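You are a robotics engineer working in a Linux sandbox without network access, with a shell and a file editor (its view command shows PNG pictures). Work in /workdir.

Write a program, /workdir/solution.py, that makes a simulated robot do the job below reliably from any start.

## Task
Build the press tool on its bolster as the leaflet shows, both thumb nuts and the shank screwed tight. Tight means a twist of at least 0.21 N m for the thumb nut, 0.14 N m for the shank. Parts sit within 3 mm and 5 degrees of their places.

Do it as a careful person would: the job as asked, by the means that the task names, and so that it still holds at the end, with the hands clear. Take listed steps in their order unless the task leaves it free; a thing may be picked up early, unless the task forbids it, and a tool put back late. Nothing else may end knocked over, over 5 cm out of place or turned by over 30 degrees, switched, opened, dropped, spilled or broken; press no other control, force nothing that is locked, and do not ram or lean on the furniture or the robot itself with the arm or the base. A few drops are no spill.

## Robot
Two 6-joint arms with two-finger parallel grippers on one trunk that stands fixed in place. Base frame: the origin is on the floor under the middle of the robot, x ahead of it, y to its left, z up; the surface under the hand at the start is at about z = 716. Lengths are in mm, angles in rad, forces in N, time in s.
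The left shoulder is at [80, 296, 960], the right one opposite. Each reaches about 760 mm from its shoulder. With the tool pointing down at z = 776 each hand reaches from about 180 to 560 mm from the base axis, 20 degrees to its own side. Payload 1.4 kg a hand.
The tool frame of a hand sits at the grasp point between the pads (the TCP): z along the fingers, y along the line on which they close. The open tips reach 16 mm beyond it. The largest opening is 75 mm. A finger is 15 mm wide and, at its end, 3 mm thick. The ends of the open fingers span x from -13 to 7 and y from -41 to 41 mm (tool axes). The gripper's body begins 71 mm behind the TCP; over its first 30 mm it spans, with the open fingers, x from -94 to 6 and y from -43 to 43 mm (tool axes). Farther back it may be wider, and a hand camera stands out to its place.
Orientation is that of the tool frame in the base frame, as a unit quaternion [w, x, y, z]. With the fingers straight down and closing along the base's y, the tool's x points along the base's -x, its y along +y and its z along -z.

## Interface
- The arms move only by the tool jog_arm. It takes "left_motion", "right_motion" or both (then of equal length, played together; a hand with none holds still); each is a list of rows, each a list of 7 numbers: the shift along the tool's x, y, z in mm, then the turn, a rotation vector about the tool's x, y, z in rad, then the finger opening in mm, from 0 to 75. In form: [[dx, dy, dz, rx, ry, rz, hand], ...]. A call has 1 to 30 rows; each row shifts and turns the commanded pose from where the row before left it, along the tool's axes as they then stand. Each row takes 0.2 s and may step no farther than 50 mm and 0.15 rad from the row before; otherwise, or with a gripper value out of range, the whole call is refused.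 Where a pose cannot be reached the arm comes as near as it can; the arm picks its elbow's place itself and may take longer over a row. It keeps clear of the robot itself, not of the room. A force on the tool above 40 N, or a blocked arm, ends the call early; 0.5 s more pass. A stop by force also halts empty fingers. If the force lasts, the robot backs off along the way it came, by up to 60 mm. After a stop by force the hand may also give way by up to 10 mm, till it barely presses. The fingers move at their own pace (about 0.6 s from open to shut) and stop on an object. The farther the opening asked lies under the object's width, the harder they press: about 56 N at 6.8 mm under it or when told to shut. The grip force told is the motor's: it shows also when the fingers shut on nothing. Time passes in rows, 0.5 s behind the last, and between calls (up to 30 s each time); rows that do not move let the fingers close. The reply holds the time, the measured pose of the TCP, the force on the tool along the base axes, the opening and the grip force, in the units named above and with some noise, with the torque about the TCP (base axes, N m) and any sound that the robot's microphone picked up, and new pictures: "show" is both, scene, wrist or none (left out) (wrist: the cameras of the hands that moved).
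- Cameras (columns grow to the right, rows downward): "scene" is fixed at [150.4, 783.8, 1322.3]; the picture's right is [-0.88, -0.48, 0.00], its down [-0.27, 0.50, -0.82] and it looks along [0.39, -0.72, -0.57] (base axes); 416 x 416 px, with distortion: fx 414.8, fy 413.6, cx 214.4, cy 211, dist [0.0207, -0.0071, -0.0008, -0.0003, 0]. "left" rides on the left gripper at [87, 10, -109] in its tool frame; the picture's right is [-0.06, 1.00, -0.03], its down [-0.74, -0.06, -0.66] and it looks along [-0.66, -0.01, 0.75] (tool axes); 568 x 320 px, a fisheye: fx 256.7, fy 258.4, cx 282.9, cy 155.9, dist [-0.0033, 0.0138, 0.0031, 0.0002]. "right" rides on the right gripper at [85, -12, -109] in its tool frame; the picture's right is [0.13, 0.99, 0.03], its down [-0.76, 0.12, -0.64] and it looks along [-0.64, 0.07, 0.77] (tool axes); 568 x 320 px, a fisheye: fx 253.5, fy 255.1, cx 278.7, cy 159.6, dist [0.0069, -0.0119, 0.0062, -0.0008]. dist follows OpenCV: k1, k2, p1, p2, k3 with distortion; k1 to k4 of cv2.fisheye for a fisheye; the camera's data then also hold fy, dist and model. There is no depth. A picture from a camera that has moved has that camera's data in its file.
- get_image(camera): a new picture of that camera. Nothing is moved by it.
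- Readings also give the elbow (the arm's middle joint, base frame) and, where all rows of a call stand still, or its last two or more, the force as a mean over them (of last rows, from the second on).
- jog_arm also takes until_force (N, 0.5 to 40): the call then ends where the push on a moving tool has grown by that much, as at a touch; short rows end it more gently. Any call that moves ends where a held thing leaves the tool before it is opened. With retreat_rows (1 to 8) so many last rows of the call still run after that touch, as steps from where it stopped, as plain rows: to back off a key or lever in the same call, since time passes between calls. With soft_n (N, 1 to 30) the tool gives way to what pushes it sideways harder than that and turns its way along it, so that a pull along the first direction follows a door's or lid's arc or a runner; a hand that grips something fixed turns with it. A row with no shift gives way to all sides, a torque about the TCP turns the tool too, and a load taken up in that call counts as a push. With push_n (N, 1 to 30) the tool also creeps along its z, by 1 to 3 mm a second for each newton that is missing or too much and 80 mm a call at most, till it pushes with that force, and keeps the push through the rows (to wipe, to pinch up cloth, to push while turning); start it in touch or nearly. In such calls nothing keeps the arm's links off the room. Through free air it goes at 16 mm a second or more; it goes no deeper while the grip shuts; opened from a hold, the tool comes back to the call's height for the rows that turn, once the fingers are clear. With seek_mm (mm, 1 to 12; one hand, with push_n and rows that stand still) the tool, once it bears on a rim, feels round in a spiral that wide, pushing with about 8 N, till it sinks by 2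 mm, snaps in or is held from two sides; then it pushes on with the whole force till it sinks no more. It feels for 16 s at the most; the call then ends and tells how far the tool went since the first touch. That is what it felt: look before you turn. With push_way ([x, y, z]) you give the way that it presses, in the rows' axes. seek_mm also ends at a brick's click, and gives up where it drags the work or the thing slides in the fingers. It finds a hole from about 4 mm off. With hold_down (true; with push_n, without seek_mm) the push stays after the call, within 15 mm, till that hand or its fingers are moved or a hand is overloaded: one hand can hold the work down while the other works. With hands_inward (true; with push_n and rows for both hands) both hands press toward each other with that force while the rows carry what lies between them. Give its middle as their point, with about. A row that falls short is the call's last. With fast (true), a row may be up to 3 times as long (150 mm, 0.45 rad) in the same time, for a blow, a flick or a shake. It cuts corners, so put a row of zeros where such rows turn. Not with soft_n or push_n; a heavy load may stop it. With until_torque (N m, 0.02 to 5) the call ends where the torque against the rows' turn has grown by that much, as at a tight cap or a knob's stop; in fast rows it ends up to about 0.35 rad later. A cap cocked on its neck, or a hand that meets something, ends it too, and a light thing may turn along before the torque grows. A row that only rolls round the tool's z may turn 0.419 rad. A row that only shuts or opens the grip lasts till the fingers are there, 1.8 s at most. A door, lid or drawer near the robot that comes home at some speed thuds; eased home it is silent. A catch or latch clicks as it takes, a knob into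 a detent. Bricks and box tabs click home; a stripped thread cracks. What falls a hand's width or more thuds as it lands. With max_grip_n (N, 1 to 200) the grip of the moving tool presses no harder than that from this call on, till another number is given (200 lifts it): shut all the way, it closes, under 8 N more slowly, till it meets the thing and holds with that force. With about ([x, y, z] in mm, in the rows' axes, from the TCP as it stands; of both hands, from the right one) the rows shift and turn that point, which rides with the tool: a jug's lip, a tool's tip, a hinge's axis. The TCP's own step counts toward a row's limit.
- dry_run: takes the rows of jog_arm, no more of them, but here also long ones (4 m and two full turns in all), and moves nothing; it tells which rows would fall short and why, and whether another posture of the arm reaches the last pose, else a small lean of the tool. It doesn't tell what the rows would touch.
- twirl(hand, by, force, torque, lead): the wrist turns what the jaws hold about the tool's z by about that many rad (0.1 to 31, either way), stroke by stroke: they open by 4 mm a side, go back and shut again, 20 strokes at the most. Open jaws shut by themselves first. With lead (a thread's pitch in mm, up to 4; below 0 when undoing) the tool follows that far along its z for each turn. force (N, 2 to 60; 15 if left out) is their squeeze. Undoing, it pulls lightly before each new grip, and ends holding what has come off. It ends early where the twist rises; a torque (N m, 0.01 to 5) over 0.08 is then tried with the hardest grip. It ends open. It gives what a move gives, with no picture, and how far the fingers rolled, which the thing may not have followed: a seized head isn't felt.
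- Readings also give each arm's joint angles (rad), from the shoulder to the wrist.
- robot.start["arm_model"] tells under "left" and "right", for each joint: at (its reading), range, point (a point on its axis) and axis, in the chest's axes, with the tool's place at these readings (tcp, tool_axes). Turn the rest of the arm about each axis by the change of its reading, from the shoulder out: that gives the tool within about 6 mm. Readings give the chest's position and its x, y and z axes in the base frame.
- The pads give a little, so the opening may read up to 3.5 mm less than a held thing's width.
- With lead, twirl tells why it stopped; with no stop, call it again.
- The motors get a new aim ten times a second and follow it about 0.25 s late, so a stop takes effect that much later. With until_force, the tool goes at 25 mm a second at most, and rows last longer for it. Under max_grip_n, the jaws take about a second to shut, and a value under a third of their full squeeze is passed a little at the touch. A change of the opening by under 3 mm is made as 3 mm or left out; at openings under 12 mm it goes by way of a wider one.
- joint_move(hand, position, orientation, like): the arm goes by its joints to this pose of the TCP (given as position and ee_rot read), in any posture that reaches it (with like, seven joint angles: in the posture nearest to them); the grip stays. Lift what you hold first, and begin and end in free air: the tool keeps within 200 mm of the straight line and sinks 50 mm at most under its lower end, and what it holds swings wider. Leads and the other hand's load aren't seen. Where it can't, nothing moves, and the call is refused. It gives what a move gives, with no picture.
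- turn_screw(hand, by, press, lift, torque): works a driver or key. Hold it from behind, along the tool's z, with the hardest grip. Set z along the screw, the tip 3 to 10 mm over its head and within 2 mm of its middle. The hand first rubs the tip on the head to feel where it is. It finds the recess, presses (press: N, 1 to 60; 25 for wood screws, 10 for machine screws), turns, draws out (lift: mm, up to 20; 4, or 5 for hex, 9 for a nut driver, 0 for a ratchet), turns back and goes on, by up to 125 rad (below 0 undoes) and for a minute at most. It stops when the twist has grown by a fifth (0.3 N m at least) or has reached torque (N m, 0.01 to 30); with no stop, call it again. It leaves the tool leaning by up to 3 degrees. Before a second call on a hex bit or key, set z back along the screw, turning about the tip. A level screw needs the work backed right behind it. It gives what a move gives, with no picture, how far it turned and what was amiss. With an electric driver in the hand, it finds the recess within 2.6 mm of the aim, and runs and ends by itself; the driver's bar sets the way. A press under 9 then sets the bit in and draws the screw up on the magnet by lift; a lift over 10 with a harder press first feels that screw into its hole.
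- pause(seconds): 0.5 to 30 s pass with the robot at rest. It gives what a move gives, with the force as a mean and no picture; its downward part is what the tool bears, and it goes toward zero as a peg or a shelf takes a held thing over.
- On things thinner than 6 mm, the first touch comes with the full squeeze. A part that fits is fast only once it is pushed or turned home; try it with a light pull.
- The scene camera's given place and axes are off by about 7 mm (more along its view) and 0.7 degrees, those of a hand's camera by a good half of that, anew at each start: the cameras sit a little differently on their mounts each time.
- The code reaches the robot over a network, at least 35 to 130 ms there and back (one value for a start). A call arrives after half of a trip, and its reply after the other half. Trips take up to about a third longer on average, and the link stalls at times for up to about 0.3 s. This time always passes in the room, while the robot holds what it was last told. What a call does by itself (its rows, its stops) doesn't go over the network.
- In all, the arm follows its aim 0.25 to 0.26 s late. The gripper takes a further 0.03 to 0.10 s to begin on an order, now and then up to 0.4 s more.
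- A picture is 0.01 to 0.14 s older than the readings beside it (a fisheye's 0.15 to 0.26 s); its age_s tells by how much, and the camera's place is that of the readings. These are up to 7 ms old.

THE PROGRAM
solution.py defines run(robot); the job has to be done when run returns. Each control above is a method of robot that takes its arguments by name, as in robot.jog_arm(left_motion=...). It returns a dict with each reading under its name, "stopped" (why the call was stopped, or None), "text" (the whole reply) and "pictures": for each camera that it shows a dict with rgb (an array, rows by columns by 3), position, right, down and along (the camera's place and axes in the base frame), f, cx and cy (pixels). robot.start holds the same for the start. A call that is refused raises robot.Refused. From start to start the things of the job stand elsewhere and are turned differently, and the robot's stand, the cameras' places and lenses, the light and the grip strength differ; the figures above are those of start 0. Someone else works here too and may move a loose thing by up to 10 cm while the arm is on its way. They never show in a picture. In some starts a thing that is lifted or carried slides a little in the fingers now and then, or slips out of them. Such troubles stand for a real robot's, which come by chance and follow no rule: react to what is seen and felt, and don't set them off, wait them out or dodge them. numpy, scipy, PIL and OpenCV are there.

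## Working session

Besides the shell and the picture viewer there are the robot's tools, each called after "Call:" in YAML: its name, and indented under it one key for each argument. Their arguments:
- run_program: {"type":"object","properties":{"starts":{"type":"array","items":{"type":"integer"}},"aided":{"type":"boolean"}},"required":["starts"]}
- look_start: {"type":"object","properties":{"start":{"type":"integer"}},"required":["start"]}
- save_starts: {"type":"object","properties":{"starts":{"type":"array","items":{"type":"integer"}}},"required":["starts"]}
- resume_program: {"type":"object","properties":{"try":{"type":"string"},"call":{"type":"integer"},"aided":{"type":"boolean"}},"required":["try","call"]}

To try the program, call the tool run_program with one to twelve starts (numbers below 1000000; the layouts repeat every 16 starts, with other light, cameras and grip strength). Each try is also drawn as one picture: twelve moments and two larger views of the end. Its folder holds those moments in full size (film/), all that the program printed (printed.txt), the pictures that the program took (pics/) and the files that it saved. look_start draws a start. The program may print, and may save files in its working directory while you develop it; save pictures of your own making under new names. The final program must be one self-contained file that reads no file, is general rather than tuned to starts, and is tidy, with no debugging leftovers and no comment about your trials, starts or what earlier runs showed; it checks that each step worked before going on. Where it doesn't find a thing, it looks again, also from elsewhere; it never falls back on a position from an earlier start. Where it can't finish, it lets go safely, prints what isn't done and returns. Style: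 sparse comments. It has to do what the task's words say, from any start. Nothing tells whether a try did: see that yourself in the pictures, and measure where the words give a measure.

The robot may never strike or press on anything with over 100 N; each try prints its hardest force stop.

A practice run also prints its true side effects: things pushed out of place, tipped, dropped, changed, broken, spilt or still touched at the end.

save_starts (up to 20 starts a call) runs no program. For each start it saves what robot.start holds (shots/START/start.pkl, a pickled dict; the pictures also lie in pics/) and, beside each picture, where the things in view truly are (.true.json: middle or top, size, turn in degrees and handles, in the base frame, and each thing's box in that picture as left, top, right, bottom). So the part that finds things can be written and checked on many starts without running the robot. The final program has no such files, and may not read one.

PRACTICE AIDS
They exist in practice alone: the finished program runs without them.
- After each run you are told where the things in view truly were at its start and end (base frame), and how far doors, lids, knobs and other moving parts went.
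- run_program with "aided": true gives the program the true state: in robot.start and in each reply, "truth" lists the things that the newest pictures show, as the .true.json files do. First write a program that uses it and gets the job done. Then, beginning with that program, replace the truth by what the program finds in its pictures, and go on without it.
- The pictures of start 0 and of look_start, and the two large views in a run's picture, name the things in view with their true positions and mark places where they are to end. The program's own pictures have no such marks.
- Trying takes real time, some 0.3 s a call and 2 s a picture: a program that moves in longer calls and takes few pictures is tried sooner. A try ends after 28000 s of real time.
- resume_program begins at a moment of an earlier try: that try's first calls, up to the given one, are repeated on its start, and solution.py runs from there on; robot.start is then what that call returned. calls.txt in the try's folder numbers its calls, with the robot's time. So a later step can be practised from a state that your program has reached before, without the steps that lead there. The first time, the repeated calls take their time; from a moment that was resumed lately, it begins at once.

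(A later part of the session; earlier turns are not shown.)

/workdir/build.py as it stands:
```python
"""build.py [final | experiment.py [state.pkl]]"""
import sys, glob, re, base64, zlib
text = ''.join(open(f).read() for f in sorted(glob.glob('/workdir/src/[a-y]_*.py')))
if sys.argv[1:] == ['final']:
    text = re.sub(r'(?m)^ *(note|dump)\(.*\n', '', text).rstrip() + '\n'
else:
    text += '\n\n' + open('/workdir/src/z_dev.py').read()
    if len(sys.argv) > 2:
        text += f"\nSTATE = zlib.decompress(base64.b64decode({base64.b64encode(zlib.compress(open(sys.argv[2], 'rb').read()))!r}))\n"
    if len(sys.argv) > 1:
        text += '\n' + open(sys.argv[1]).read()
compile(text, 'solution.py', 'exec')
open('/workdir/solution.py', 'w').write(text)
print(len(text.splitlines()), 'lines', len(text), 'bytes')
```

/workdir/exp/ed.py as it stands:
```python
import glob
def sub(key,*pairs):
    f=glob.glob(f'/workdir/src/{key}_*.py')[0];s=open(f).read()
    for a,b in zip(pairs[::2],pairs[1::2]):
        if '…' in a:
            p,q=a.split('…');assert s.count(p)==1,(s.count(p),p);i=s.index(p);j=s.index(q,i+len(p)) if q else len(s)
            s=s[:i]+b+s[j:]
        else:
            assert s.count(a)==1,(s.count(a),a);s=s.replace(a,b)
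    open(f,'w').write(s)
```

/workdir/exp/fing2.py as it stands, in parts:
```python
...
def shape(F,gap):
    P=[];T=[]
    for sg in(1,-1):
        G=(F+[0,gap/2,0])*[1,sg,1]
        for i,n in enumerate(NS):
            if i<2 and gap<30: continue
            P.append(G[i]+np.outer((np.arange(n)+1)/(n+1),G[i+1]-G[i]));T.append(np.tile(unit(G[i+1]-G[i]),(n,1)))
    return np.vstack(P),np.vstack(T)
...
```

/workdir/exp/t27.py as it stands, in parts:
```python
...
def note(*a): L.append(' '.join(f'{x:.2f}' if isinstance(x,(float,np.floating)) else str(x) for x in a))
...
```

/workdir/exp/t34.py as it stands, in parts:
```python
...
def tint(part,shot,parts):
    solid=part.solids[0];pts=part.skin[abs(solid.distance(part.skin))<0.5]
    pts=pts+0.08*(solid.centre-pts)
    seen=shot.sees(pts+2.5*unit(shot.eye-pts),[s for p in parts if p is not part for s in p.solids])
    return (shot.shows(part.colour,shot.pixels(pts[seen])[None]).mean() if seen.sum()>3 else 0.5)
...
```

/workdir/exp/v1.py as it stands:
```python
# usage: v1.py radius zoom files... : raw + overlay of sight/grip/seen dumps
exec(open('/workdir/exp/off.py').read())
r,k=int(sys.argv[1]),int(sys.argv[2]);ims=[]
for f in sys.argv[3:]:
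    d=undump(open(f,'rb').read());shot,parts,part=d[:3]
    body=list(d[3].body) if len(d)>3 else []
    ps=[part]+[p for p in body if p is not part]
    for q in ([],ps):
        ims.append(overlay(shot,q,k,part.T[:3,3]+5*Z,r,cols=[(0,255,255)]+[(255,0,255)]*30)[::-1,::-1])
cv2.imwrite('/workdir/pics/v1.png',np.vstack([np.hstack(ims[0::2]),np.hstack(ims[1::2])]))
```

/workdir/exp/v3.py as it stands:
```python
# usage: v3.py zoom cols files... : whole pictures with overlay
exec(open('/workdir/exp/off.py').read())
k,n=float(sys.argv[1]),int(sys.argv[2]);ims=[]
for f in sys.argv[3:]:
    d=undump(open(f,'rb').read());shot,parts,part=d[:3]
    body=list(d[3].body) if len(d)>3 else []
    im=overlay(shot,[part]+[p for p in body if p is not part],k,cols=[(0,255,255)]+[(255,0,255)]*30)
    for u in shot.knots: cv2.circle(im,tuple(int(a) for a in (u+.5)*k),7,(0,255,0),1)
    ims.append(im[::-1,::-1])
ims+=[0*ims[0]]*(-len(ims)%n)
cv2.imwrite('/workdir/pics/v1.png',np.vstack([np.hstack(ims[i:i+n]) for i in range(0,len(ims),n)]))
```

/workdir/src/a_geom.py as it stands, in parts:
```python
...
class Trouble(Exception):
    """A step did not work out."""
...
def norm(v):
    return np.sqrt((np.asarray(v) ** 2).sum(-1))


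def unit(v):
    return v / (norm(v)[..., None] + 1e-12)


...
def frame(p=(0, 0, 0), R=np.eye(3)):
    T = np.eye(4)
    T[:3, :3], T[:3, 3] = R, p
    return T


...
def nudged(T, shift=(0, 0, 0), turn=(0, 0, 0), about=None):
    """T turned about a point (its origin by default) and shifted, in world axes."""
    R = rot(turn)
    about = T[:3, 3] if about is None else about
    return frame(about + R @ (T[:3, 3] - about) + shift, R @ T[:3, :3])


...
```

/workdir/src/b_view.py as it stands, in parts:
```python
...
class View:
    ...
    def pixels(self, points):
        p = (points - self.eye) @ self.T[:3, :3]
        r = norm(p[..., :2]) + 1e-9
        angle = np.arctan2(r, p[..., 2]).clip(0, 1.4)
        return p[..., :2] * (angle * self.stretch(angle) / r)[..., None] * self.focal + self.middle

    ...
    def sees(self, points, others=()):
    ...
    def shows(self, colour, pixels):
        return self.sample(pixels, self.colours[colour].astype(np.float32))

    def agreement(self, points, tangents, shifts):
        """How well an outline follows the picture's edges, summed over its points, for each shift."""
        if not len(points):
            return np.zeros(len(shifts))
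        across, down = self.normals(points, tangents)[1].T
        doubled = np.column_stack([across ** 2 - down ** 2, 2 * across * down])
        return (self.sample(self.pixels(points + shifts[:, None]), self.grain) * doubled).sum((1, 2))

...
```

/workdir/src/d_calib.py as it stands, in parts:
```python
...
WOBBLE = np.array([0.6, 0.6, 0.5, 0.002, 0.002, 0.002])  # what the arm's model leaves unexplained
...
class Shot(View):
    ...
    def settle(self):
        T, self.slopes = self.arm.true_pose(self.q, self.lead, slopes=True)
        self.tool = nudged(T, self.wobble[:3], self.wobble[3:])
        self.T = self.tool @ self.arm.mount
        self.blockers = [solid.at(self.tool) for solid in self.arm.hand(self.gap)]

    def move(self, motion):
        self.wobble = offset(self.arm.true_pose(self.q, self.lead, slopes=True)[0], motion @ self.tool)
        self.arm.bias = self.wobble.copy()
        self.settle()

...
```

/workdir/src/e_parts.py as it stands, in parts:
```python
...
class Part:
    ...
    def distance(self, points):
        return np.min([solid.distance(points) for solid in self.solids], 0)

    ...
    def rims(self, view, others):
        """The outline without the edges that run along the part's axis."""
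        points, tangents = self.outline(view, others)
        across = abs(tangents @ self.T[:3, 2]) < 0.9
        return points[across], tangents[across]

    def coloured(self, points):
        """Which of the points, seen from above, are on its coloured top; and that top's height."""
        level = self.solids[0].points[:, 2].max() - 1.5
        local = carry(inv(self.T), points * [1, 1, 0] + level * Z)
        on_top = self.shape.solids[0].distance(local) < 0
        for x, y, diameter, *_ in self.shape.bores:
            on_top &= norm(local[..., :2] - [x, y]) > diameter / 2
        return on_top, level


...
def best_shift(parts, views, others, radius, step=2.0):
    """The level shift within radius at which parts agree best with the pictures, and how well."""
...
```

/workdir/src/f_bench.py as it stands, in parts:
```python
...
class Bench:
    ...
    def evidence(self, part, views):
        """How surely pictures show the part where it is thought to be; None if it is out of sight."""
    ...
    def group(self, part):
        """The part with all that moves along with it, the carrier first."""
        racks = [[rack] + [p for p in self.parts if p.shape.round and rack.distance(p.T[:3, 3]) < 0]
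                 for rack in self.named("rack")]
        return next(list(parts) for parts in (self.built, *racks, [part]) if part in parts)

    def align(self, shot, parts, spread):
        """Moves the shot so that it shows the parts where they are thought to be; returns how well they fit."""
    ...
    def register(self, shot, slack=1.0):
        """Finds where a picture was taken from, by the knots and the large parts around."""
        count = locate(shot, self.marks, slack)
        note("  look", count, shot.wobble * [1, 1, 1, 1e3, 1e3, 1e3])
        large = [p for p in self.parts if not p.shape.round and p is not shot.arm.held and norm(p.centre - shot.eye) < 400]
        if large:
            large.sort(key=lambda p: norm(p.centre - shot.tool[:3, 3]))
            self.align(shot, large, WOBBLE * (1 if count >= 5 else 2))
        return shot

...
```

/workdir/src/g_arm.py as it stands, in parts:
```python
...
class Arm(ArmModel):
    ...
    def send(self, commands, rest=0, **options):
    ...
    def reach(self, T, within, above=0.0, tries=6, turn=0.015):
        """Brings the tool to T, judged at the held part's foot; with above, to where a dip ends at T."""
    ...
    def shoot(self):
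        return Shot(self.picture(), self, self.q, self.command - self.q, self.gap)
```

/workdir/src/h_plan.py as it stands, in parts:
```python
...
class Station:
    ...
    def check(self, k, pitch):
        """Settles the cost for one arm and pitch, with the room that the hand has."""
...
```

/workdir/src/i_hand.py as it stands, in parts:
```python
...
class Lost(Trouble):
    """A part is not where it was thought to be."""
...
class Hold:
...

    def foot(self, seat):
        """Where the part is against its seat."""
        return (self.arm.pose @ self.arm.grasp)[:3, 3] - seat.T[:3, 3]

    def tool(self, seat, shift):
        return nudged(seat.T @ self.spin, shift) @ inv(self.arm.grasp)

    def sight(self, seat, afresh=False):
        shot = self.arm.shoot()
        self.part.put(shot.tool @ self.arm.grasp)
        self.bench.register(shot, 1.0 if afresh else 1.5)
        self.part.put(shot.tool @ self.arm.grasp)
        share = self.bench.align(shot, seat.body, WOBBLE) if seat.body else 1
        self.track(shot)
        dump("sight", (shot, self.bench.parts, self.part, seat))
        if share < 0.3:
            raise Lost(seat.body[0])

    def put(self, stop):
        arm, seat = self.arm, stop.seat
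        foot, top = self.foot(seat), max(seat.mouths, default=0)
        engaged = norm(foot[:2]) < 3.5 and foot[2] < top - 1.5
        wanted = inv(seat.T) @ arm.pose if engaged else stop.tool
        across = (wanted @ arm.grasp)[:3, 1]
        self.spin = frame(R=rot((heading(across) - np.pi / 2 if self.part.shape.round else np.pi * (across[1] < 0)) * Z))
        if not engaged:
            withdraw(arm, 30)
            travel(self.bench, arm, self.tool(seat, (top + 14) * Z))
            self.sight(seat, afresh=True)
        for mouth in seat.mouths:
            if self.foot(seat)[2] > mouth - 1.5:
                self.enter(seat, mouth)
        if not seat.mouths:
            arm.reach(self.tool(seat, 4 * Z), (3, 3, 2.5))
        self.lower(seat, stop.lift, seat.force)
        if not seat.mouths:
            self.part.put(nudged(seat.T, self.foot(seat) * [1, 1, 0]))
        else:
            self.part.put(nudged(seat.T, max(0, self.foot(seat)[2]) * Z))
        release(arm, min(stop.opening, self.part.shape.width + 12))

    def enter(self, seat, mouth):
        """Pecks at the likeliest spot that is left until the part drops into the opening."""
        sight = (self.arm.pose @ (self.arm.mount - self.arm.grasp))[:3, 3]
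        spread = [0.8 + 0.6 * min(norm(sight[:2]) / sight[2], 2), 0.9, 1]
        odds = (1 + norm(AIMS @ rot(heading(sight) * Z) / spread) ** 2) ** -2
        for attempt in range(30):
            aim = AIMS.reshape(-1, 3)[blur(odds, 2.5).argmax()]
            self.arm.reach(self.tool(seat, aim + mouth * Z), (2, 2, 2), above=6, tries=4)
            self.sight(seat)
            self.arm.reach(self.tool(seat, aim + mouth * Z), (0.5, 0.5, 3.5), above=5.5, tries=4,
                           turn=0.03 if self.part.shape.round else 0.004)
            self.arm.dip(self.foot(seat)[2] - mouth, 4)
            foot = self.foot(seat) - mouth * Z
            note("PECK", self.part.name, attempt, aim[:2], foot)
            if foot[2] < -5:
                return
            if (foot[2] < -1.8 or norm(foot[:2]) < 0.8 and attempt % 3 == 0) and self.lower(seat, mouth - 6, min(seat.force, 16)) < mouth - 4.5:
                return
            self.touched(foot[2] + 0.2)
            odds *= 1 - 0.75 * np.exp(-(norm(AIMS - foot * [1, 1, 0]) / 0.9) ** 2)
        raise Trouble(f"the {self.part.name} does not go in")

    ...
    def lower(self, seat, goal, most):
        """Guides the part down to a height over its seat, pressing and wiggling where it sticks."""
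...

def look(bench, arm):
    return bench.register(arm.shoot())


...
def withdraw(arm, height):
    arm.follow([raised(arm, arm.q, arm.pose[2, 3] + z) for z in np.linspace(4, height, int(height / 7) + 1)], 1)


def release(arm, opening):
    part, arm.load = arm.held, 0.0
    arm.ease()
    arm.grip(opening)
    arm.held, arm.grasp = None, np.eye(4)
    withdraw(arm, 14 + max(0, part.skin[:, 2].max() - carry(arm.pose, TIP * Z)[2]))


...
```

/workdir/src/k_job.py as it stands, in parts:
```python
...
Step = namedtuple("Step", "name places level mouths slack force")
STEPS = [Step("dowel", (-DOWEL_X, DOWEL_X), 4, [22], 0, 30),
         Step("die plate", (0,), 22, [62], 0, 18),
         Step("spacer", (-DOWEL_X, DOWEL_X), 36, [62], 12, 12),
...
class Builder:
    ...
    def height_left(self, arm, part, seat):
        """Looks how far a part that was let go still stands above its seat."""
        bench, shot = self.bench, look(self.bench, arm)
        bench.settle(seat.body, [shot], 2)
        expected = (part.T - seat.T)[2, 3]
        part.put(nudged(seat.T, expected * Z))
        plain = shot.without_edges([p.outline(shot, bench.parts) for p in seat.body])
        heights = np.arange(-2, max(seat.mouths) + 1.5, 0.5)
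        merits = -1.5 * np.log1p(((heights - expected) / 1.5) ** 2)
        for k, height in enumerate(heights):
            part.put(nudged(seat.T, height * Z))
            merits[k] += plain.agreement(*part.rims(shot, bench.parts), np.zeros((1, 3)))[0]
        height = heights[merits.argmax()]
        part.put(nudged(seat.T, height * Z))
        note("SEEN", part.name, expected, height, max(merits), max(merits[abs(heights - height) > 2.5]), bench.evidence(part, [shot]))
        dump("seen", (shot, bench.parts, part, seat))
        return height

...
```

```bash
cd /workdir/exp && python - <<'E'
from ed import sub
sub('e','''    def coloured(self, points):''','''    def tint(self, view, others):
        """The share of its coloured piece that shows in that colour."""
        solid = self.solids[0]
        points = self.skin[abs(solid.distance(self.skin)) < 0.5] * 0.92 + 0.08 * solid.centre
        seen = view.sees(points + 2.5 * unit(view.eye - points), [s for p in others if p is not self for s in p.solids])
        return view.shows(self.colour, view.pixels(points[seen])[None]).mean() if seen.sum() > 3 else 0.0

    def coloured(self, points):''')
sub('f','''            self.align(shot, large, WOBBLE * (1 if count >= 5 else 2))
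''','''            if self.align(shot, large, WOBBLE * (1 if count >= 5 else 2)) < 0.6 and count < 6:
                merit, shift = best_shift(large, [shot], self.parts, 16)
                note("!! coarse", merit, shift)
                if merit > 0.25:
                    shot.move(frame(-shift))
                    self.align(shot, large, 4 * WOBBLE)
''')
sub('i','''        shot = self.arm.shoot()
        self.part.put(shot.tool @ self.arm.grasp)
        self.bench.register(shot, 1.0 if afresh else 1.5)
        self.part.put(shot.tool @ self.arm.grasp)
        share = self.bench.align(shot, seat.body, WOBBLE) if seat.body else 1
''','''        self.check()
        shot = look(self.bench, self.arm, 1.0 if afresh else 1.5)
        share = self.bench.align(shot, seat.body, WOBBLE) if seat.body else 1
        if share < 0.45:
            share = self.bench.settle(self.bench.group(seat.body[0]), [shot], 16)
''','''        if share < 0.3:
            raise Lost(seat.body[0])''','''        if share < 0.4:
            raise Lost(seat.body[0])''','''    def foot(self, seat):''','''    def check(self):
        if self.arm.gap < self.part.shape.width - 3.5:
            raise Lost(self.part)

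    def foot(self, seat):''','''        for mouth in seat.mouths:
            if self.foot(seat)[2] > mouth - 1.5:…        release(arm, min''','''        if seat.mouths:
            self.insert(seat, stop.lift)
            self.part.put(nudged(seat.T, max(0, self.foot(seat)[2]) * (stop.lift == 0) * Z))
        else:
            arm.reach(self.tool(seat, 4 * Z), (3, 3, 2.5))
            self.lower(seat, 0, seat.force)
            self.part.put(nudged(seat.T, self.foot(seat) * [1, 1, 0]))
''','''    def enter(self, seat, mouth):''','''    def insert(self, seat, goal):
        """Brings the part down to a height over its seat, backing off and starting afresh where it jams."""
        for back in (3, 3, 3, max(seat.mouths) + 8) * 3:
            for mouth in seat.mouths:
                if self.foot(seat)[2] > mouth - 1.5:
                    self.enter(seat, mouth)
            height = self.lower(seat, goal, seat.force)
            self.check()
            if height < goal + 2.4:
                return
            withdraw(self.arm, back if back < 8 else back - height)
            self.sight(seat)
        raise Trouble(f"the {self.part.name} jams")

    def enter(self, seat, mouth):''','''def look(bench, arm):
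    return bench.register(arm.shoot())
''','''def look(bench, arm, slack=1.0):
    """A registered picture; it is taken again if the arm seems to have crept."""
    for _ in range(2):
        shot = arm.shoot()
        if arm.held:
            arm.held.put(shot.tool @ arm.grasp)
        if norm(bench.register(shot, slack).wobble / WOBBLE) < 8:
            break
        note("!! again", shot.wobble / WOBBLE)
        arm.send([], 3)
    if arm.held:
        arm.held.put(shot.tool @ arm.grasp)
    return shot
''','np.linspace(4, height, int(height / 7) + 1)','np.linspace(0, height, int(height / 7) + 2)[1:]')
sub('k','''        merits = -1.5 * np.log1p(((heights - expected) / 1.5) ** 2)''','''        merits = -2.5 * np.log1p(((heights - expected) / 1.5) ** 2)''',
'''            merits[k] += plain.agreement(*part.rims(shot, bench.parts), np.zeros((1, 3)))[0]
''','''            merits[k] += plain.agreement(*part.rims(shot, bench.parts), np.zeros((1, 3)))[0]
            merits[k] += 15 * part.tint(shot, bench.parts) * (part.colour not in ("grey", "gold"))
''','bench.evidence(part, [shot]))','best_shift([part], [plain], bench.parts, 0.5, 0.5)[0])','< 1.6:','< 2.6:',
'4, [22], 0, 30),\n         Step("die','4, [22], 0, 18),\n         Step("die','4, [22], 0, 30),\n         Step("spring','4, [22], 0, 18),\n         Step("spring')
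E
cd ..; python build.py
```

```text
1801 lines 89545 bytes
```

Call:
run_program:
  starts: [3,5,7,9,10,11]

```text
start 3: the program ran to its end; ended at 251 s after 151 calls; force stops 0; side effects: none; picture: runs/020_start3/film.png
truly, at the start (base frame, mm): guide pillar middle [536.0, 274.0, 778.0], turned -174.0 degrees; long dowel middle [524.0, 174.0, 757.0], turned 16.0 degrees; brass spacer middle [308.0, -96.0, 730.0], turned 166.0 degrees; pillar spring middle [383.0, 283.0, 747.0], turned 174.0 degrees; bronze guide bush middle [298.0, -10.0, 737.0], turned -71.0 degrees; guide pillar middle [530.0, 224.0, 778.0], turned -147.0 degrees; long dowel middle [518.0, 124.0, 757.0], turned 137.0 degrees; brass spacer middle [482.0, 405.0, 730.0], turned -101.0 degrees; pillar spring middle [534.0, 340.0, 747.0], turned -39.0 degrees; bronze guide bush middle [348.0, 77.0, 737.0], turned -23.0 degrees; die plate middle [336.0, -216.0, 732.0], turned 169.0 degrees; stripper plate middle [452.0, -166.0, 730.0], turned 6.0 degrees; punch plate middle [443.0, -381.0, 749.0], turned -168.0 degrees; thin punch middle [549.0, -5.0, 749.0], turned -165.0 degrees; thick punch middle [342.0, 407.0, 749.0], turned 112.0 degrees; thin punch middle [602.0, 76.0, 749.0], turned 38.0 degrees
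truly, at the end (base frame, mm): guide pillar middle [536.0, 274.0, 778.0], turned -174.0 degrees; long dowel middle [462.0, 20.0, 757.0], turned -169.0 degrees; brass spacer middle [308.0, -96.0, 730.0], turned 166.0 degrees; pillar spring middle [383.0, 283.0, 747.0], turned 174.0 degrees; bronze guide bush middle [298.0, -10.0, 737.0], turned -71.0 degrees; guide pillar middle [530.0, 224.0, 778.0], turned -147.0 degrees; long dowel middle [465.0, -54.0, 757.0], turned 117.0 degrees; brass spacer middle [482.0, 405.0, 730.0], turned -101.0 degrees; pillar spring middle [534.0, 340.0, 747.0], turned -39.0 degrees; bronze guide bush middle [348.0, 77.0, 737.0], turned -23.0 degrees; die plate middle [328.0, -144.0, 732.0], turned 169.0 degrees; stripper plate middle [452.0, -166.0, 730.0], turned 6.0 degrees; punch plate middle [443.0, -381.0, 749.0], turned -168.0 degrees; thin punch middle [549.0, -5.0, 749.0], turned -165.0 degrees; thick punch middle [342.0, 407.0, 749.0], turned 112.0 degrees; thin punch middle [602.0, 76.0, 749.0], turned 38.0 degrees
EXC <run_path>.Lost: the die plate is not where it was

start 5: the program ran to its end; ended at 365 s after 224 calls; force stops 0; side effects: none; picture: runs/020_start5/film.png
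truly, at the start (base frame, mm): guide pillar middle [498.0, 250.0, 771.0], turned 64.0 degrees; long dowel middle [521.0, 151.0, 751.0], turned -152.0 degrees; brass spacer middle [396.0, 277.0, 723.0], turned -37.0 degrees; pillar spring middle [314.0, 341.0, 740.0], turned 171.0 degrees; bronze guide bush middle [287.0, 150.0, 730.0], turned 13.0 degrees; guide pillar middle [510.0, 201.0, 771.0], turned 126.0 degrees; long dowel middle [533.0, 102.0, 751.0], turned 122.0 degrees; brass spacer middle [313.0, 33.0, 723.0], turned -135.0 degrees; pillar spring middle [681.0, 280.0, 740.0], turned -30.0 degrees; bronze guide bush middle [408.0, 394.0, 730.0], turned -61.0 degrees; die plate middle [340.0, -191.0, 725.0], turned 4.0 degrees; stripper plate middle [562.0, -237.0, 723.0], turned -99.0 degrees; punch plate middle [460.0, -297.0, 742.0], turned 84.0 degrees; thin punch middle [572.0, 243.0, 742.0], turned 20.0 degrees; thick punch middle [609.0, 162.0, 742.0], turned 160.0 degrees; thin punch middle [323.0, 171.0, 742.0], turned 23.0 degrees
truly, at the end (base frame, mm): guide pillar middle [498.0, 250.0, 771.0], turned 64.0 degrees; long dowel middle [416.0, -5.0, 751.0], turned 16.0 degrees; brass spacer middle [416.0, -4.0, 758.0], turned -82.0 degrees; pillar spring middle [314.0, 341.0, 740.0], turned 171.0 degrees; bronze guide bush middle [287.0, 150.0, 730.0], turned 13.0 degrees; guide pillar middle [510.0, 201.0, 771.0], turned 126.0 degrees; long dowel middle [454.0, -68.0, 751.0], turned 93.0 degrees; brass spacer middle [453.0, -68.0, 758.0], turned 120.0 degrees; pillar spring middle [681.0, 280.0, 740.0], turned -30.0 degrees; bronze guide bush middle [408.0, 394.0, 730.0], turned -61.0 degrees; die plate middle [435.0, -37.0, 747.0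], turned 120.0 degrees; stripper plate middle [604.0, -308.0, 723.0], turned -99.0 degrees; punch plate middle [460.0, -297.0, 742.0], turned 84.0 degrees; thin punch middle [572.0, 243.0, 742.0], turned 20.0 degrees; thick punch middle [609.0, 162.0, 742.0], turned 160.0 degrees; thin punch middle [323.0, 171.0, 742.0], turned 23.0 degrees
EXC <run_path>.Lost: the stripper plate is not where it was

start 7: the program ran to its end; ended at 995 s after 572 calls; force stops 0; side effects: pt pillar0 is still touched; picture: runs/020_start7/film.png
truly, at the start (base frame, mm): guide pillar middle [501.0, 272.0, 778.0], turned 118.0 degrees; long dowel middle [532.0, 174.0, 758.0], turned 23.0 degrees; brass spacer middle [298.0, 199.0, 730.0], turned 60.0 degrees; pillar spring middle [518.0, 370.0, 747.0], turned 20.0 degrees; bronze guide bush middle [571.0, 270.0, 737.0], turned -85.0 degrees; guide pillar middle [516.0, 223.0, 778.0], turned 12.0 degrees; long dowel middle [547.0, 125.0, 758.0], turned -173.0 degrees; brass spacer middle [367.0, 202.0, 730.0], turned -78.0 degrees; pillar spring middle [311.0, 76.0, 747.0], turned 14.0 degrees; bronze guide bush middle [283.0, -73.0, 737.0], turned 103.0 degrees; die plate middle [577.0, -410.0, 732.0], turned 155.0 degrees; stripper plate middle [366.0, -178.0, 730.0], turned -69.0 degrees; punch plate middle [548.0, -97.0, 749.0], turned 105.0 degrees; thin punch middle [299.0, 392.0, 749.0], turned 13.0 degrees; thick punch middle [321.0, -84.0, 749.0], turned 36.0 degrees; thin punch middle [505.0, 14.0, 749.0], turned 154.0 degrees
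truly, at the end (base frame, mm): guide pillar middle [440.0, 14.0, 796.0], turned 47.0 degrees; long dowel middle [438.0, -16.0, 758.0], turned -6.0 degrees; brass spacer middle [438.0, -16.0, 765.0], turned -56.0 degrees; bronze guide bush middle [571.0, 270.0, 737.0], turned -85.0 degrees; guide pillar middle [445.0, -119.0, 778.0], turned -16.0 degrees; long dowel middle [443.0, -90.0, 758.0], turned 158.0 degrees; pillar spring middle [311.0, 76.0, 747.0], turned 14.0 degrees; die plate middle [441.0, -53.0, 754.0], turned -86.0 degrees; stripper plate middle [441.0, -54.0, 775.0], turned -86.0 degrees; punch plate middle [548.0, -97.0, 749.0], turned 105.0 degrees; thick punch middle [321.0, -84.0, 749.0], turned 36.0 degrees; thin punch middle [505.0, 14.0, 749.0], turned 154.0 degrees; head plate middle [439.0, -334.0, 731.0], turned 117.0 degrees; thumb nut middle [271.0, 5.0, 733.0], turned 174.0 degrees; thumb nut middle [470.0, -189.0, 733.0], turned -143.0 degrees; shank middle [404.0, 104.0, 737.0], turned -67.0 degrees
EXC <run_path>.Trouble: the pillar does not go in

start 9: the program ran to its end; ended at 893 s after 531 calls; force stops 0; side effects: none; picture: runs/020_start9/film.png
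truly, at the start (base frame, mm): guide pillar middle [488.0, 359.0, 771.0], turned -70.0 degrees; long dowel middle [524.0, 264.0, 751.0], turned -87.0 degrees; brass spacer middle [651.0, 324.0, 724.0], turned 97.0 degrees; pillar spring middle [342.0, 354.0, 740.0], turned 147.0 degrees; bronze guide bush middle [359.0, 435.0, 731.0], turned -35.0 degrees; guide pillar middle [506.0, 312.0, 771.0], turned 85.0 degrees; long dowel middle [541.0, 217.0, 751.0], turned -65.0 degrees; brass spacer middle [335.0, -114.0, 724.0], turned -9.0 degrees; pillar spring middle [719.0, 256.0, 740.0], turned 58.0 degrees; bronze guide bush middle [313.0, 451.0, 731.0], turned 50.0 degrees; die plate middle [326.0, -9.0, 726.0], turned -67.0 degrees; stripper plate middle [360.0, -368.0, 724.0], turned 91.0 degrees; punch plate middle [555.0, -341.0, 742.0], turned -105.0 degrees; thin punch middle [352.0, 165.0, 742.0], turned -26.0 degrees; thick punch middle [604.0, 438.0, 742.0], turned 134.0 degrees; thin punch middle [543.0, 23.0, 742.0], turned 144.0 degrees
truly, at the end (base frame, mm): guide pillar middle [461.0, 42.0, 771.0], turned -26.0 degrees; pillar spring middle [461.0, 41.0, 762.0], turned 40.0 degrees; bronze guide bush middle [453.0, -89.0, 795.0], turned -89.0 degrees; guide pillar middle [453.0, -90.0, 771.0], turned -114.0 degrees; pillar spring middle [454.0, -90.0, 762.0], turned -22.0 degrees; bronze guide bush middle [461.0, 42.0, 795.0], turned 93.0 degrees; die plate middle [458.0, -25.0, 747.0], turned -93.0 degrees; stripper plate middle [458.0, -26.0, 768.0], turned -92.0 degrees; punch plate middle [456.0, -23.0, 812.0], turned 87.0 degrees; thin punch middle [352.0, 165.0, 742.0], turned -26.0 degrees; thin punch middle [440.0, -15.0, 807.0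], turned 62.0 degrees; head plate middle [431.0, -215.0, 725.0], turned -171.0 degrees; thumb nut middle [335.0, 288.0, 727.0], turned 134.0 degrees; thumb nut middle [337.0, 231.0, 727.0], turned 95.0 degrees; shank middle [367.0, 25.0, 731.0], turned -17.0 degrees; bolster middle [458.0, -25.0, 730.0], turned -93.0 degrees
EXC <run_path>.Lost: the thin punch is not where it was

start 10: the program ran to its end; ended at 1183 s after 671 calls; force stops 0; side effects: pt bush0 is still touched; picture: runs/020_start10/film.png
truly, at the start (base frame, mm): guide pillar middle [482.0, 281.0, 778.0], turned -164.0 degrees; long dowel middle [470.0, 181.0, 758.0], turned 148.0 degrees; brass spacer middle [353.0, -112.0, 731.0], turned -93.0 degrees; pillar spring middle [539.0, 4.0, 747.0], turned 113.0 degrees; bronze guide bush middle [335.0, 273.0, 738.0], turned 80.0 degrees; guide pillar middle [476.0, 231.0, 778.0], turned 130.0 degrees; long dowel middle [464.0, 131.0, 758.0], turned 45.0 degrees; brass spacer middle [424.0, 63.0, 731.0], turned 66.0 degrees; pillar spring middle [597.0, 137.0, 747.0], turned 93.0 degrees; bronze guide bush middle [338.0, 38.0, 738.0], turned -12.0 degrees; die plate middle [404.0, -428.0, 733.0], turned 46.0 degrees; stripper plate middle [411.0, -287.0, 731.0], turned -96.0 degrees; punch plate middle [493.0, -285.0, 749.0], turned 79.0 degrees; thin punch middle [546.0, 54.0, 749.0], turned 177.0 degrees; thick punch middle [530.0, 113.0, 749.0], turned 117.0 degrees; thin punch middle [283.0, -123.0, 749.0], turned 2.0 degrees
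truly, at the end (base frame, mm): guide pillar middle [444.0, -4.0, 778.0], turned -153.0 degrees; long dowel middle [455.0, -30.0, 758.0], turned -63.0 degrees; pillar spring middle [494.0, -124.0, 769.0], turned 180.0 degrees; bronze guide bush middle [441.0, -1.0, 838.0], turned 53.0 degrees; guide pillar middle [495.0, -124.0, 778.0], turned 128.0 degrees; long dowel middle [484.0, -98.0, 758.0], turned 28.0 degrees; pillar spring middle [444.0, -3.0, 769.0], turned 41.0 degrees; bronze guide bush middle [495.0, -124.0, 802.0], turned 11.0 degrees; die plate middle [469.0, -64.0, 754.0], turned -67.0 degrees; stripper plate middle [470.0, -64.0, 775.0], turned 113.0 degrees; punch plate middle [493.0, -285.0, 749.0], turned 79.0 degrees; thin punch middle [546.0, 54.0, 749.0], turned 177.0 degrees; thick punch middle [530.0, 113.0, 749.0], turned 117.0 degrees; thin punch middle [283.0, -123.0, 749.0], turned 2.0 degrees; head plate middle [328.0, -231.0, 732.0], turned 33.0 degrees; thumb nut middle [355.0, 103.0, 734.0], turned -108.0 degrees
EXC <run_path>.Trouble: the bush does not go in

start 11: the program ran to its end; ended at 810 s after 471 calls; force stops 0; side effects: pt holder is still touched; picture: runs/020_start11/film.png
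truly, at the start (base frame, mm): guide pillar middle [468.0, 276.0, 772.0], turned -179.0 degrees; long dowel middle [502.0, 179.0, 751.0], turned -29.0 degrees; brass spacer middle [572.0, 205.0, 723.0], turned -156.0 degrees; pillar spring middle [537.0, 344.0, 740.0], turned 142.0 degrees; bronze guide bush middle [342.0, 378.0, 730.0], turned -170.0 degrees; guide pillar middle [485.0, 228.0, 772.0], turned -112.0 degrees; long dowel middle [519.0, 130.0, 751.0], turned -1.0 degrees; brass spacer middle [304.0, 307.0, 723.0], turned -141.0 degrees; pillar spring middle [242.0, -109.0, 740.0], turned -156.0 degrees; bronze guide bush middle [311.0, 115.0, 730.0], turned -158.0 degrees; die plate middle [313.0, -450.0, 725.0], turned -146.0 degrees; stripper plate middle [362.0, -252.0, 723.0], turned -4.0 degrees; punch plate middle [552.0, -310.0, 742.0], turned 166.0 degrees; thin punch middle [359.0, 263.0, 742.0], turned 24.0 degrees; thick punch middle [353.0, 211.0, 742.0], turned -149.0 degrees; thin punch middle [277.0, 347.0, 742.0], turned -119.0 degrees
truly, at the end (base frame, mm): guide pillar middle [463.0, -26.0, 772.0], turned 56.0 degrees; long dowel middle [443.0, -51.0, 751.0], turned -98.0 degrees; pillar spring middle [462.0, -26.0, 763.0], turned -72.0 degrees; bronze guide bush middle [465.0, -25.0, 797.0], turned 22.0 degrees; guide pillar middle [385.0, -138.0, 772.0], turned 168.0 degrees; pillar spring middle [385.0, -138.0, 762.0], turned -147.0 degrees; bronze guide bush middle [386.0, -137.0, 796.0], turned 78.0 degrees; die plate middle [422.0, -82.0, 747.0], turned -124.0 degrees; stripper plate middle [422.0, -82.0, 769.0], turned 56.0 degrees; punch plate middle [429.0, -78.0, 828.0], turned -125.0 degrees; thin punch middle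 [359.0, 263.0, 742.0], turned 24.0 degrees; thick punch middle [353.0, 211.0, 742.0], turned -149.0 degrees; thin punch middle [277.0, 347.0, 742.0], turned -119.0 degrees; head plate middle [311.0, -20.0, 724.0], turned -74.0 degrees; thumb nut middle [436.0, 327.0, 726.0], turned 139.0 degrees; thumb nut middle [284.0, 234.0, 726.0], turned 148.0 degrees
EXC <run_path>.Lost: the bolster is not where it was
```

```bash
cd /workdir && FROM=300 ./sm 020 7 9 10 11 | cut -c1-900
```

```text
== 7 P[-0.1 0.1 -0.5] P[2.9 -1.1 0.1] P[1.1 -1 0.2] P[1.7 -2.1 -0.7] P[1.6 -2 -0.4] P[0.6 -0.8 -0.6] P[-0.4 -0.5 -0.1] P[-0.8 0.8 0.2] P[1.5 -0.7 -0.7] P[1.3 -0.5 -0.4] P[-1.3 0.1 -0.5] P[2.3 -0.1 -0.5] P[-1.3 -0.7 -0.4] P[6.6 -8.5 -0.5] P[7.6 -7.4 -0.4] P[-0.7 0.4 -0.4] P[7.6 -8.8 -0.1] P[1.3 0.6 -0.5] P[2.8 -3.5 -0.2] P[0.3 1.1 -0.6] P[2 -6.8 0.1] P[-1.8 1.3 -0.8] P[3.2 -5.2 -0.2] P[-2.1 -1.1 -0.3] P[1.5 -4.1 -0.4] P[-2.1 -1.1 -0.5] P[0.3 -2.9 -0.5] P[-1.4 0.1 0] P[3.5 -2.5 -0.1]
== 9
306 spring g-0.68 z0.1] 307 !! coarse 0.00 [0 0 0] P[-2.4 2.6 -14.2] S -0.00 -1.50 m14.11/13.00 e0.38
332 spring g-0.68 z-0.7] P[-1.8 1.3 -9.8] S -0.00 0.00 m14.31/10.17 e0.52
361 bush g-1.01 z-0.1] P[-4.2 3.6 -12.5] S 0.00 -1.00 m33.05/21.27 e0.40
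388 bush g-1.31 z0.3] P[-3.2 3.5 -10.7] S -0.00 0.00 m36.27/34.27 e0.44
414 punch g-0.05 z-0.7] P[-3 -1.8 -11.5] P[1.5 1.2 -0.1] P[0.1 -0.6 -2.4] P[0 0 -2.5] S 1.58 2.00 m134.99/100.47 e0.68 460 !! coarse 0.56 [0 -4 0] 460 !! again [3.2 1.4 -7 -5 7.3 -0.3] 462 !! coarse 0.58 [0 -4 0] 462 !! again [2.9 0.5 -6.9 -3.9 5.9 -1.3]
468 thin g-1.58 z-0.9] 469 !! coarse 0.41 [0 -4 0] P[-0.1 -0.8 0.9] P[0.2 -0.1 -0.3] P[-0.3 0.1 -0.7] P[0.4 0 0.4] P[-1.4 0.5 -3.3] S -0.00 3.50 m3.47/2.75 e0.11
529 thin g-13.38 z-0.3]
== 10 300 !! again [8.8 -1.7 -2.4 1.2 3.3 -1.3] 302 !! again [8.7 -1.7 -2.3 1.2 3.2 -1.3] P[1.2 0.2 -1.1] P[0.9 -0.1 -7.7] S 0.63 0.00 m7.53/5.39 e0.51
349 pillar g-0.89 z4.1] P[-0.3 -0.3 -11.5] S 0.74 0.50 m13.18/2.81 e0.48
379 spring g-0.63 z-1.1] P[-3.5 -1.5 -10.3] S 0.00 0.00 m17.23/12.78 e0.45
408 spring g-0.63 z0.9] 409 !! coarse 0.00 [0 0 0] P[-2.4 1.5 -9.7] S 1.38 1.00 m19.27/11.59 e0.54
442 bush g-1.56 z-0.3] P[-3.3 -0.7 -10.4] S 0.24 -1.00 m40.85/35.83 e0.51
472 bush g-1.16 z1.1] P[0.6 -0.4 2.5] P[0.5 0 0.7] P[0.1 0 -0.4] P[-0.8 0.7 -0.4] P[-0.4 -0.3 -0.2] P[1.7 -0.9 -0.5] P[-0.4 -0.9 0] P[0 0.5 -0.4] P[-0.4 0.1 -0.1] P[-0.6 0.2 -0.3] P[-0.7 0.2 -0.9] P[-1.4 0.3 -0.5] P[3 -0.6 -0.5] P[2.9 -0.5 0.1] P[-1.4 0.1 -0.7] P[2.6 -0.4 -0.3] P[1 -1.3 0.3] P[-0.9 0.5 -0.3] P[2.7 0 -0.1] P[-1.4 0.8 0] P[2.8 -0.3 -0.6] P[2.6 0.3 -0.2] P[1.4 0.8 -0.3] P[-2 0.7 -0.4] P[0.3 2.6 -0.1] P[-1.8 2.2 -0.7] P[-2.9 0.7 0.4] P[2.3 -1.8 -0.5] P[0.1 -1.5 0.1] P[0.3 1.7 -0.3]
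== 11 S -0.00 0.00 m12.19/4.97 e0.57
315 spring g-0.75 z-0.3] P[1.4 0.9 -6.7] S 0.00 -0.50 m18.71/16.69 e0.51
341 spring g-0.55 z-0.1] P[0.6 1.3 -12.1] S 2.25 2.50 m21.64/17.46 e0.52
371 bush g-1.19 z0.5] P[0.2 0.3 -10.5] S 0.79 0.50 m34.22/25.33 e0.40
398 bush g-1.09 z-0.3] P[-2.2 2.1 -11] S 0.00 0.50 m44.14/39.60 e0.55
430 punch g-0.06 z0.2] P[-2 -1.4 -8.3] P[-0.3 -0.9 -4]
```

```bash
cd /workdir && export OMP_NUM_THREADS=1; python exp/v1.py 50 3 $(ls runs/020_start7/*sight.pkl | tail -29 | sed -n '1p;12p') $(ls runs/020_start10/*sight.pkl | tail -31 | sed -n '1p;6p;25p'); cp pics/v1.png pics/a.png; python exp/v3.py 2 1 $(ls runs/020_start11/*sight.pkl | tail -1) $(ls runs/020_start9/*seen.pkl | tail -1); ./lg 020_start11 | grep -v "^ " | tail -42 | grep -vE "reach|trim" | cut -c1-120
```

```text
[449 770] PECK punch plate 0 [0 0] [-0.3 -0.9 -4]
[450 771] lower 0.00 [-0.5 0.1 15.5] [-6.7 8.9 -0.5] [3.3 1.8 3.7]
[451 773] lower 6.00 [0 -0.5 10.7] [-3.1 2.6 -1.1] [-2.4 -0.7 5.7]
[452 775] lower 0.00 [0.7 0.6 10.8] [0.3 -1.8 -1.4] [0.1 -0.2 6.5]
[453 777] lower 6.00 [3.2 3.7 10.4] [9.2 -13.6 -0.2] [0.3 -1.7 8.3]
[454 780] lower 12.00 [3.3 3.2 10.1] [11.2 -13.5 -0.4] [-0.4 -1.3 15.7]
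[455 782] lower 18.00 [4.3 2.2 10.4] [12.1 -13.9 -4.7] [-1.4 -0.6 21]
[457 783] look 7 [-0.1 0.4 -0.7 -0.8 -0.3 0.9]
[457 783] align 4 [-0.1 -0.4 0.4 -0.4 0.4 -0.2] 0.96
[457 783] align 13 [0.2 0 0 0.3 0.7 0.3] 0.65
[457 783] track -0.50 6 [0.8 0 -0.8 4.8 7.2 4.1] 0.32
[458 786] lower 0.00 [0.7 1.6 8.8] [0.7 -5.1 3.7] [1.5 1.2 5.3]
[459 788] lower 0.00 [0.8 1.6 8.9] [0.9 -5.7 3.6] [1.1 1.1 5.6]
[460 790] lower 6.00 [2.4 3.4 9] [7.3 -11 1.6] [-1.4 -0.2 10.2]
[461 792] lower 12.00 [3.3 3.4 9.2] [8.6 -14.4 1] [-0.8 0 16.7]
[462 795] lower 18.00 [4.4 2.4 9.5] [10.7 -18 -0.2] [-1.7 -0.4 22]
[464 796] look 7 [-0.1 -0.1 -0.8 -0.4 0.5 -0.1]
[464 796] align 4 [-0.3 -0.2 0.2 -0.5 0 -0.5] 0.83
[464 796] align 13 [0.8 0.1 0.4 -0.3 0.6 0.4] 0.39
[464 796] track 0.50 130 [-0.4 -0.1 0.4 0.9 9.6 3.4] 0.84
[465 799] lower 0.00 [1.3 2.7 9.4] [-14.3 -1.4 -7.9] [3.5 2.3 9.4]
[466 801] lower 0.00 [1.5 2.8 9.3] [-12.7 -2.4 -7.7] [3 1 10]
[467 803] lower 6.00 [2.1 2.5 9.3] [4.5 -4.9 -5.7] [-0.4 -0.1 11.8]
[468 806] lower 12.00 [1.7 3.4 9.2] [8.4 -5.2 -5.2] [-0.8 -0.7 17.7]
[469 808] lower 18.00 [2.4 3.7 9.7] [16.5 -9.3 -5.5] [-3.8 -2.9 23.5]
[471 810] look 6 [1 0.6 0.4 -0.4 -2.2 -0.4]
[471 810] align 4 [-0.2 -0.2 0 -0.2 0.1 -0.4] 0.80
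[471 810] align 13 [0.1 0.3 0.1 -0.5 0.3 0.1] 0.37
[471 810] track 2.00 243 [-2.1 0 0.8 -3.5 11.6 5] 0.86
[471 810] Traceback (most recent call last):
<run_path>.Lost: the bolster is not where it was

[471 810] END wall 1142.79
```

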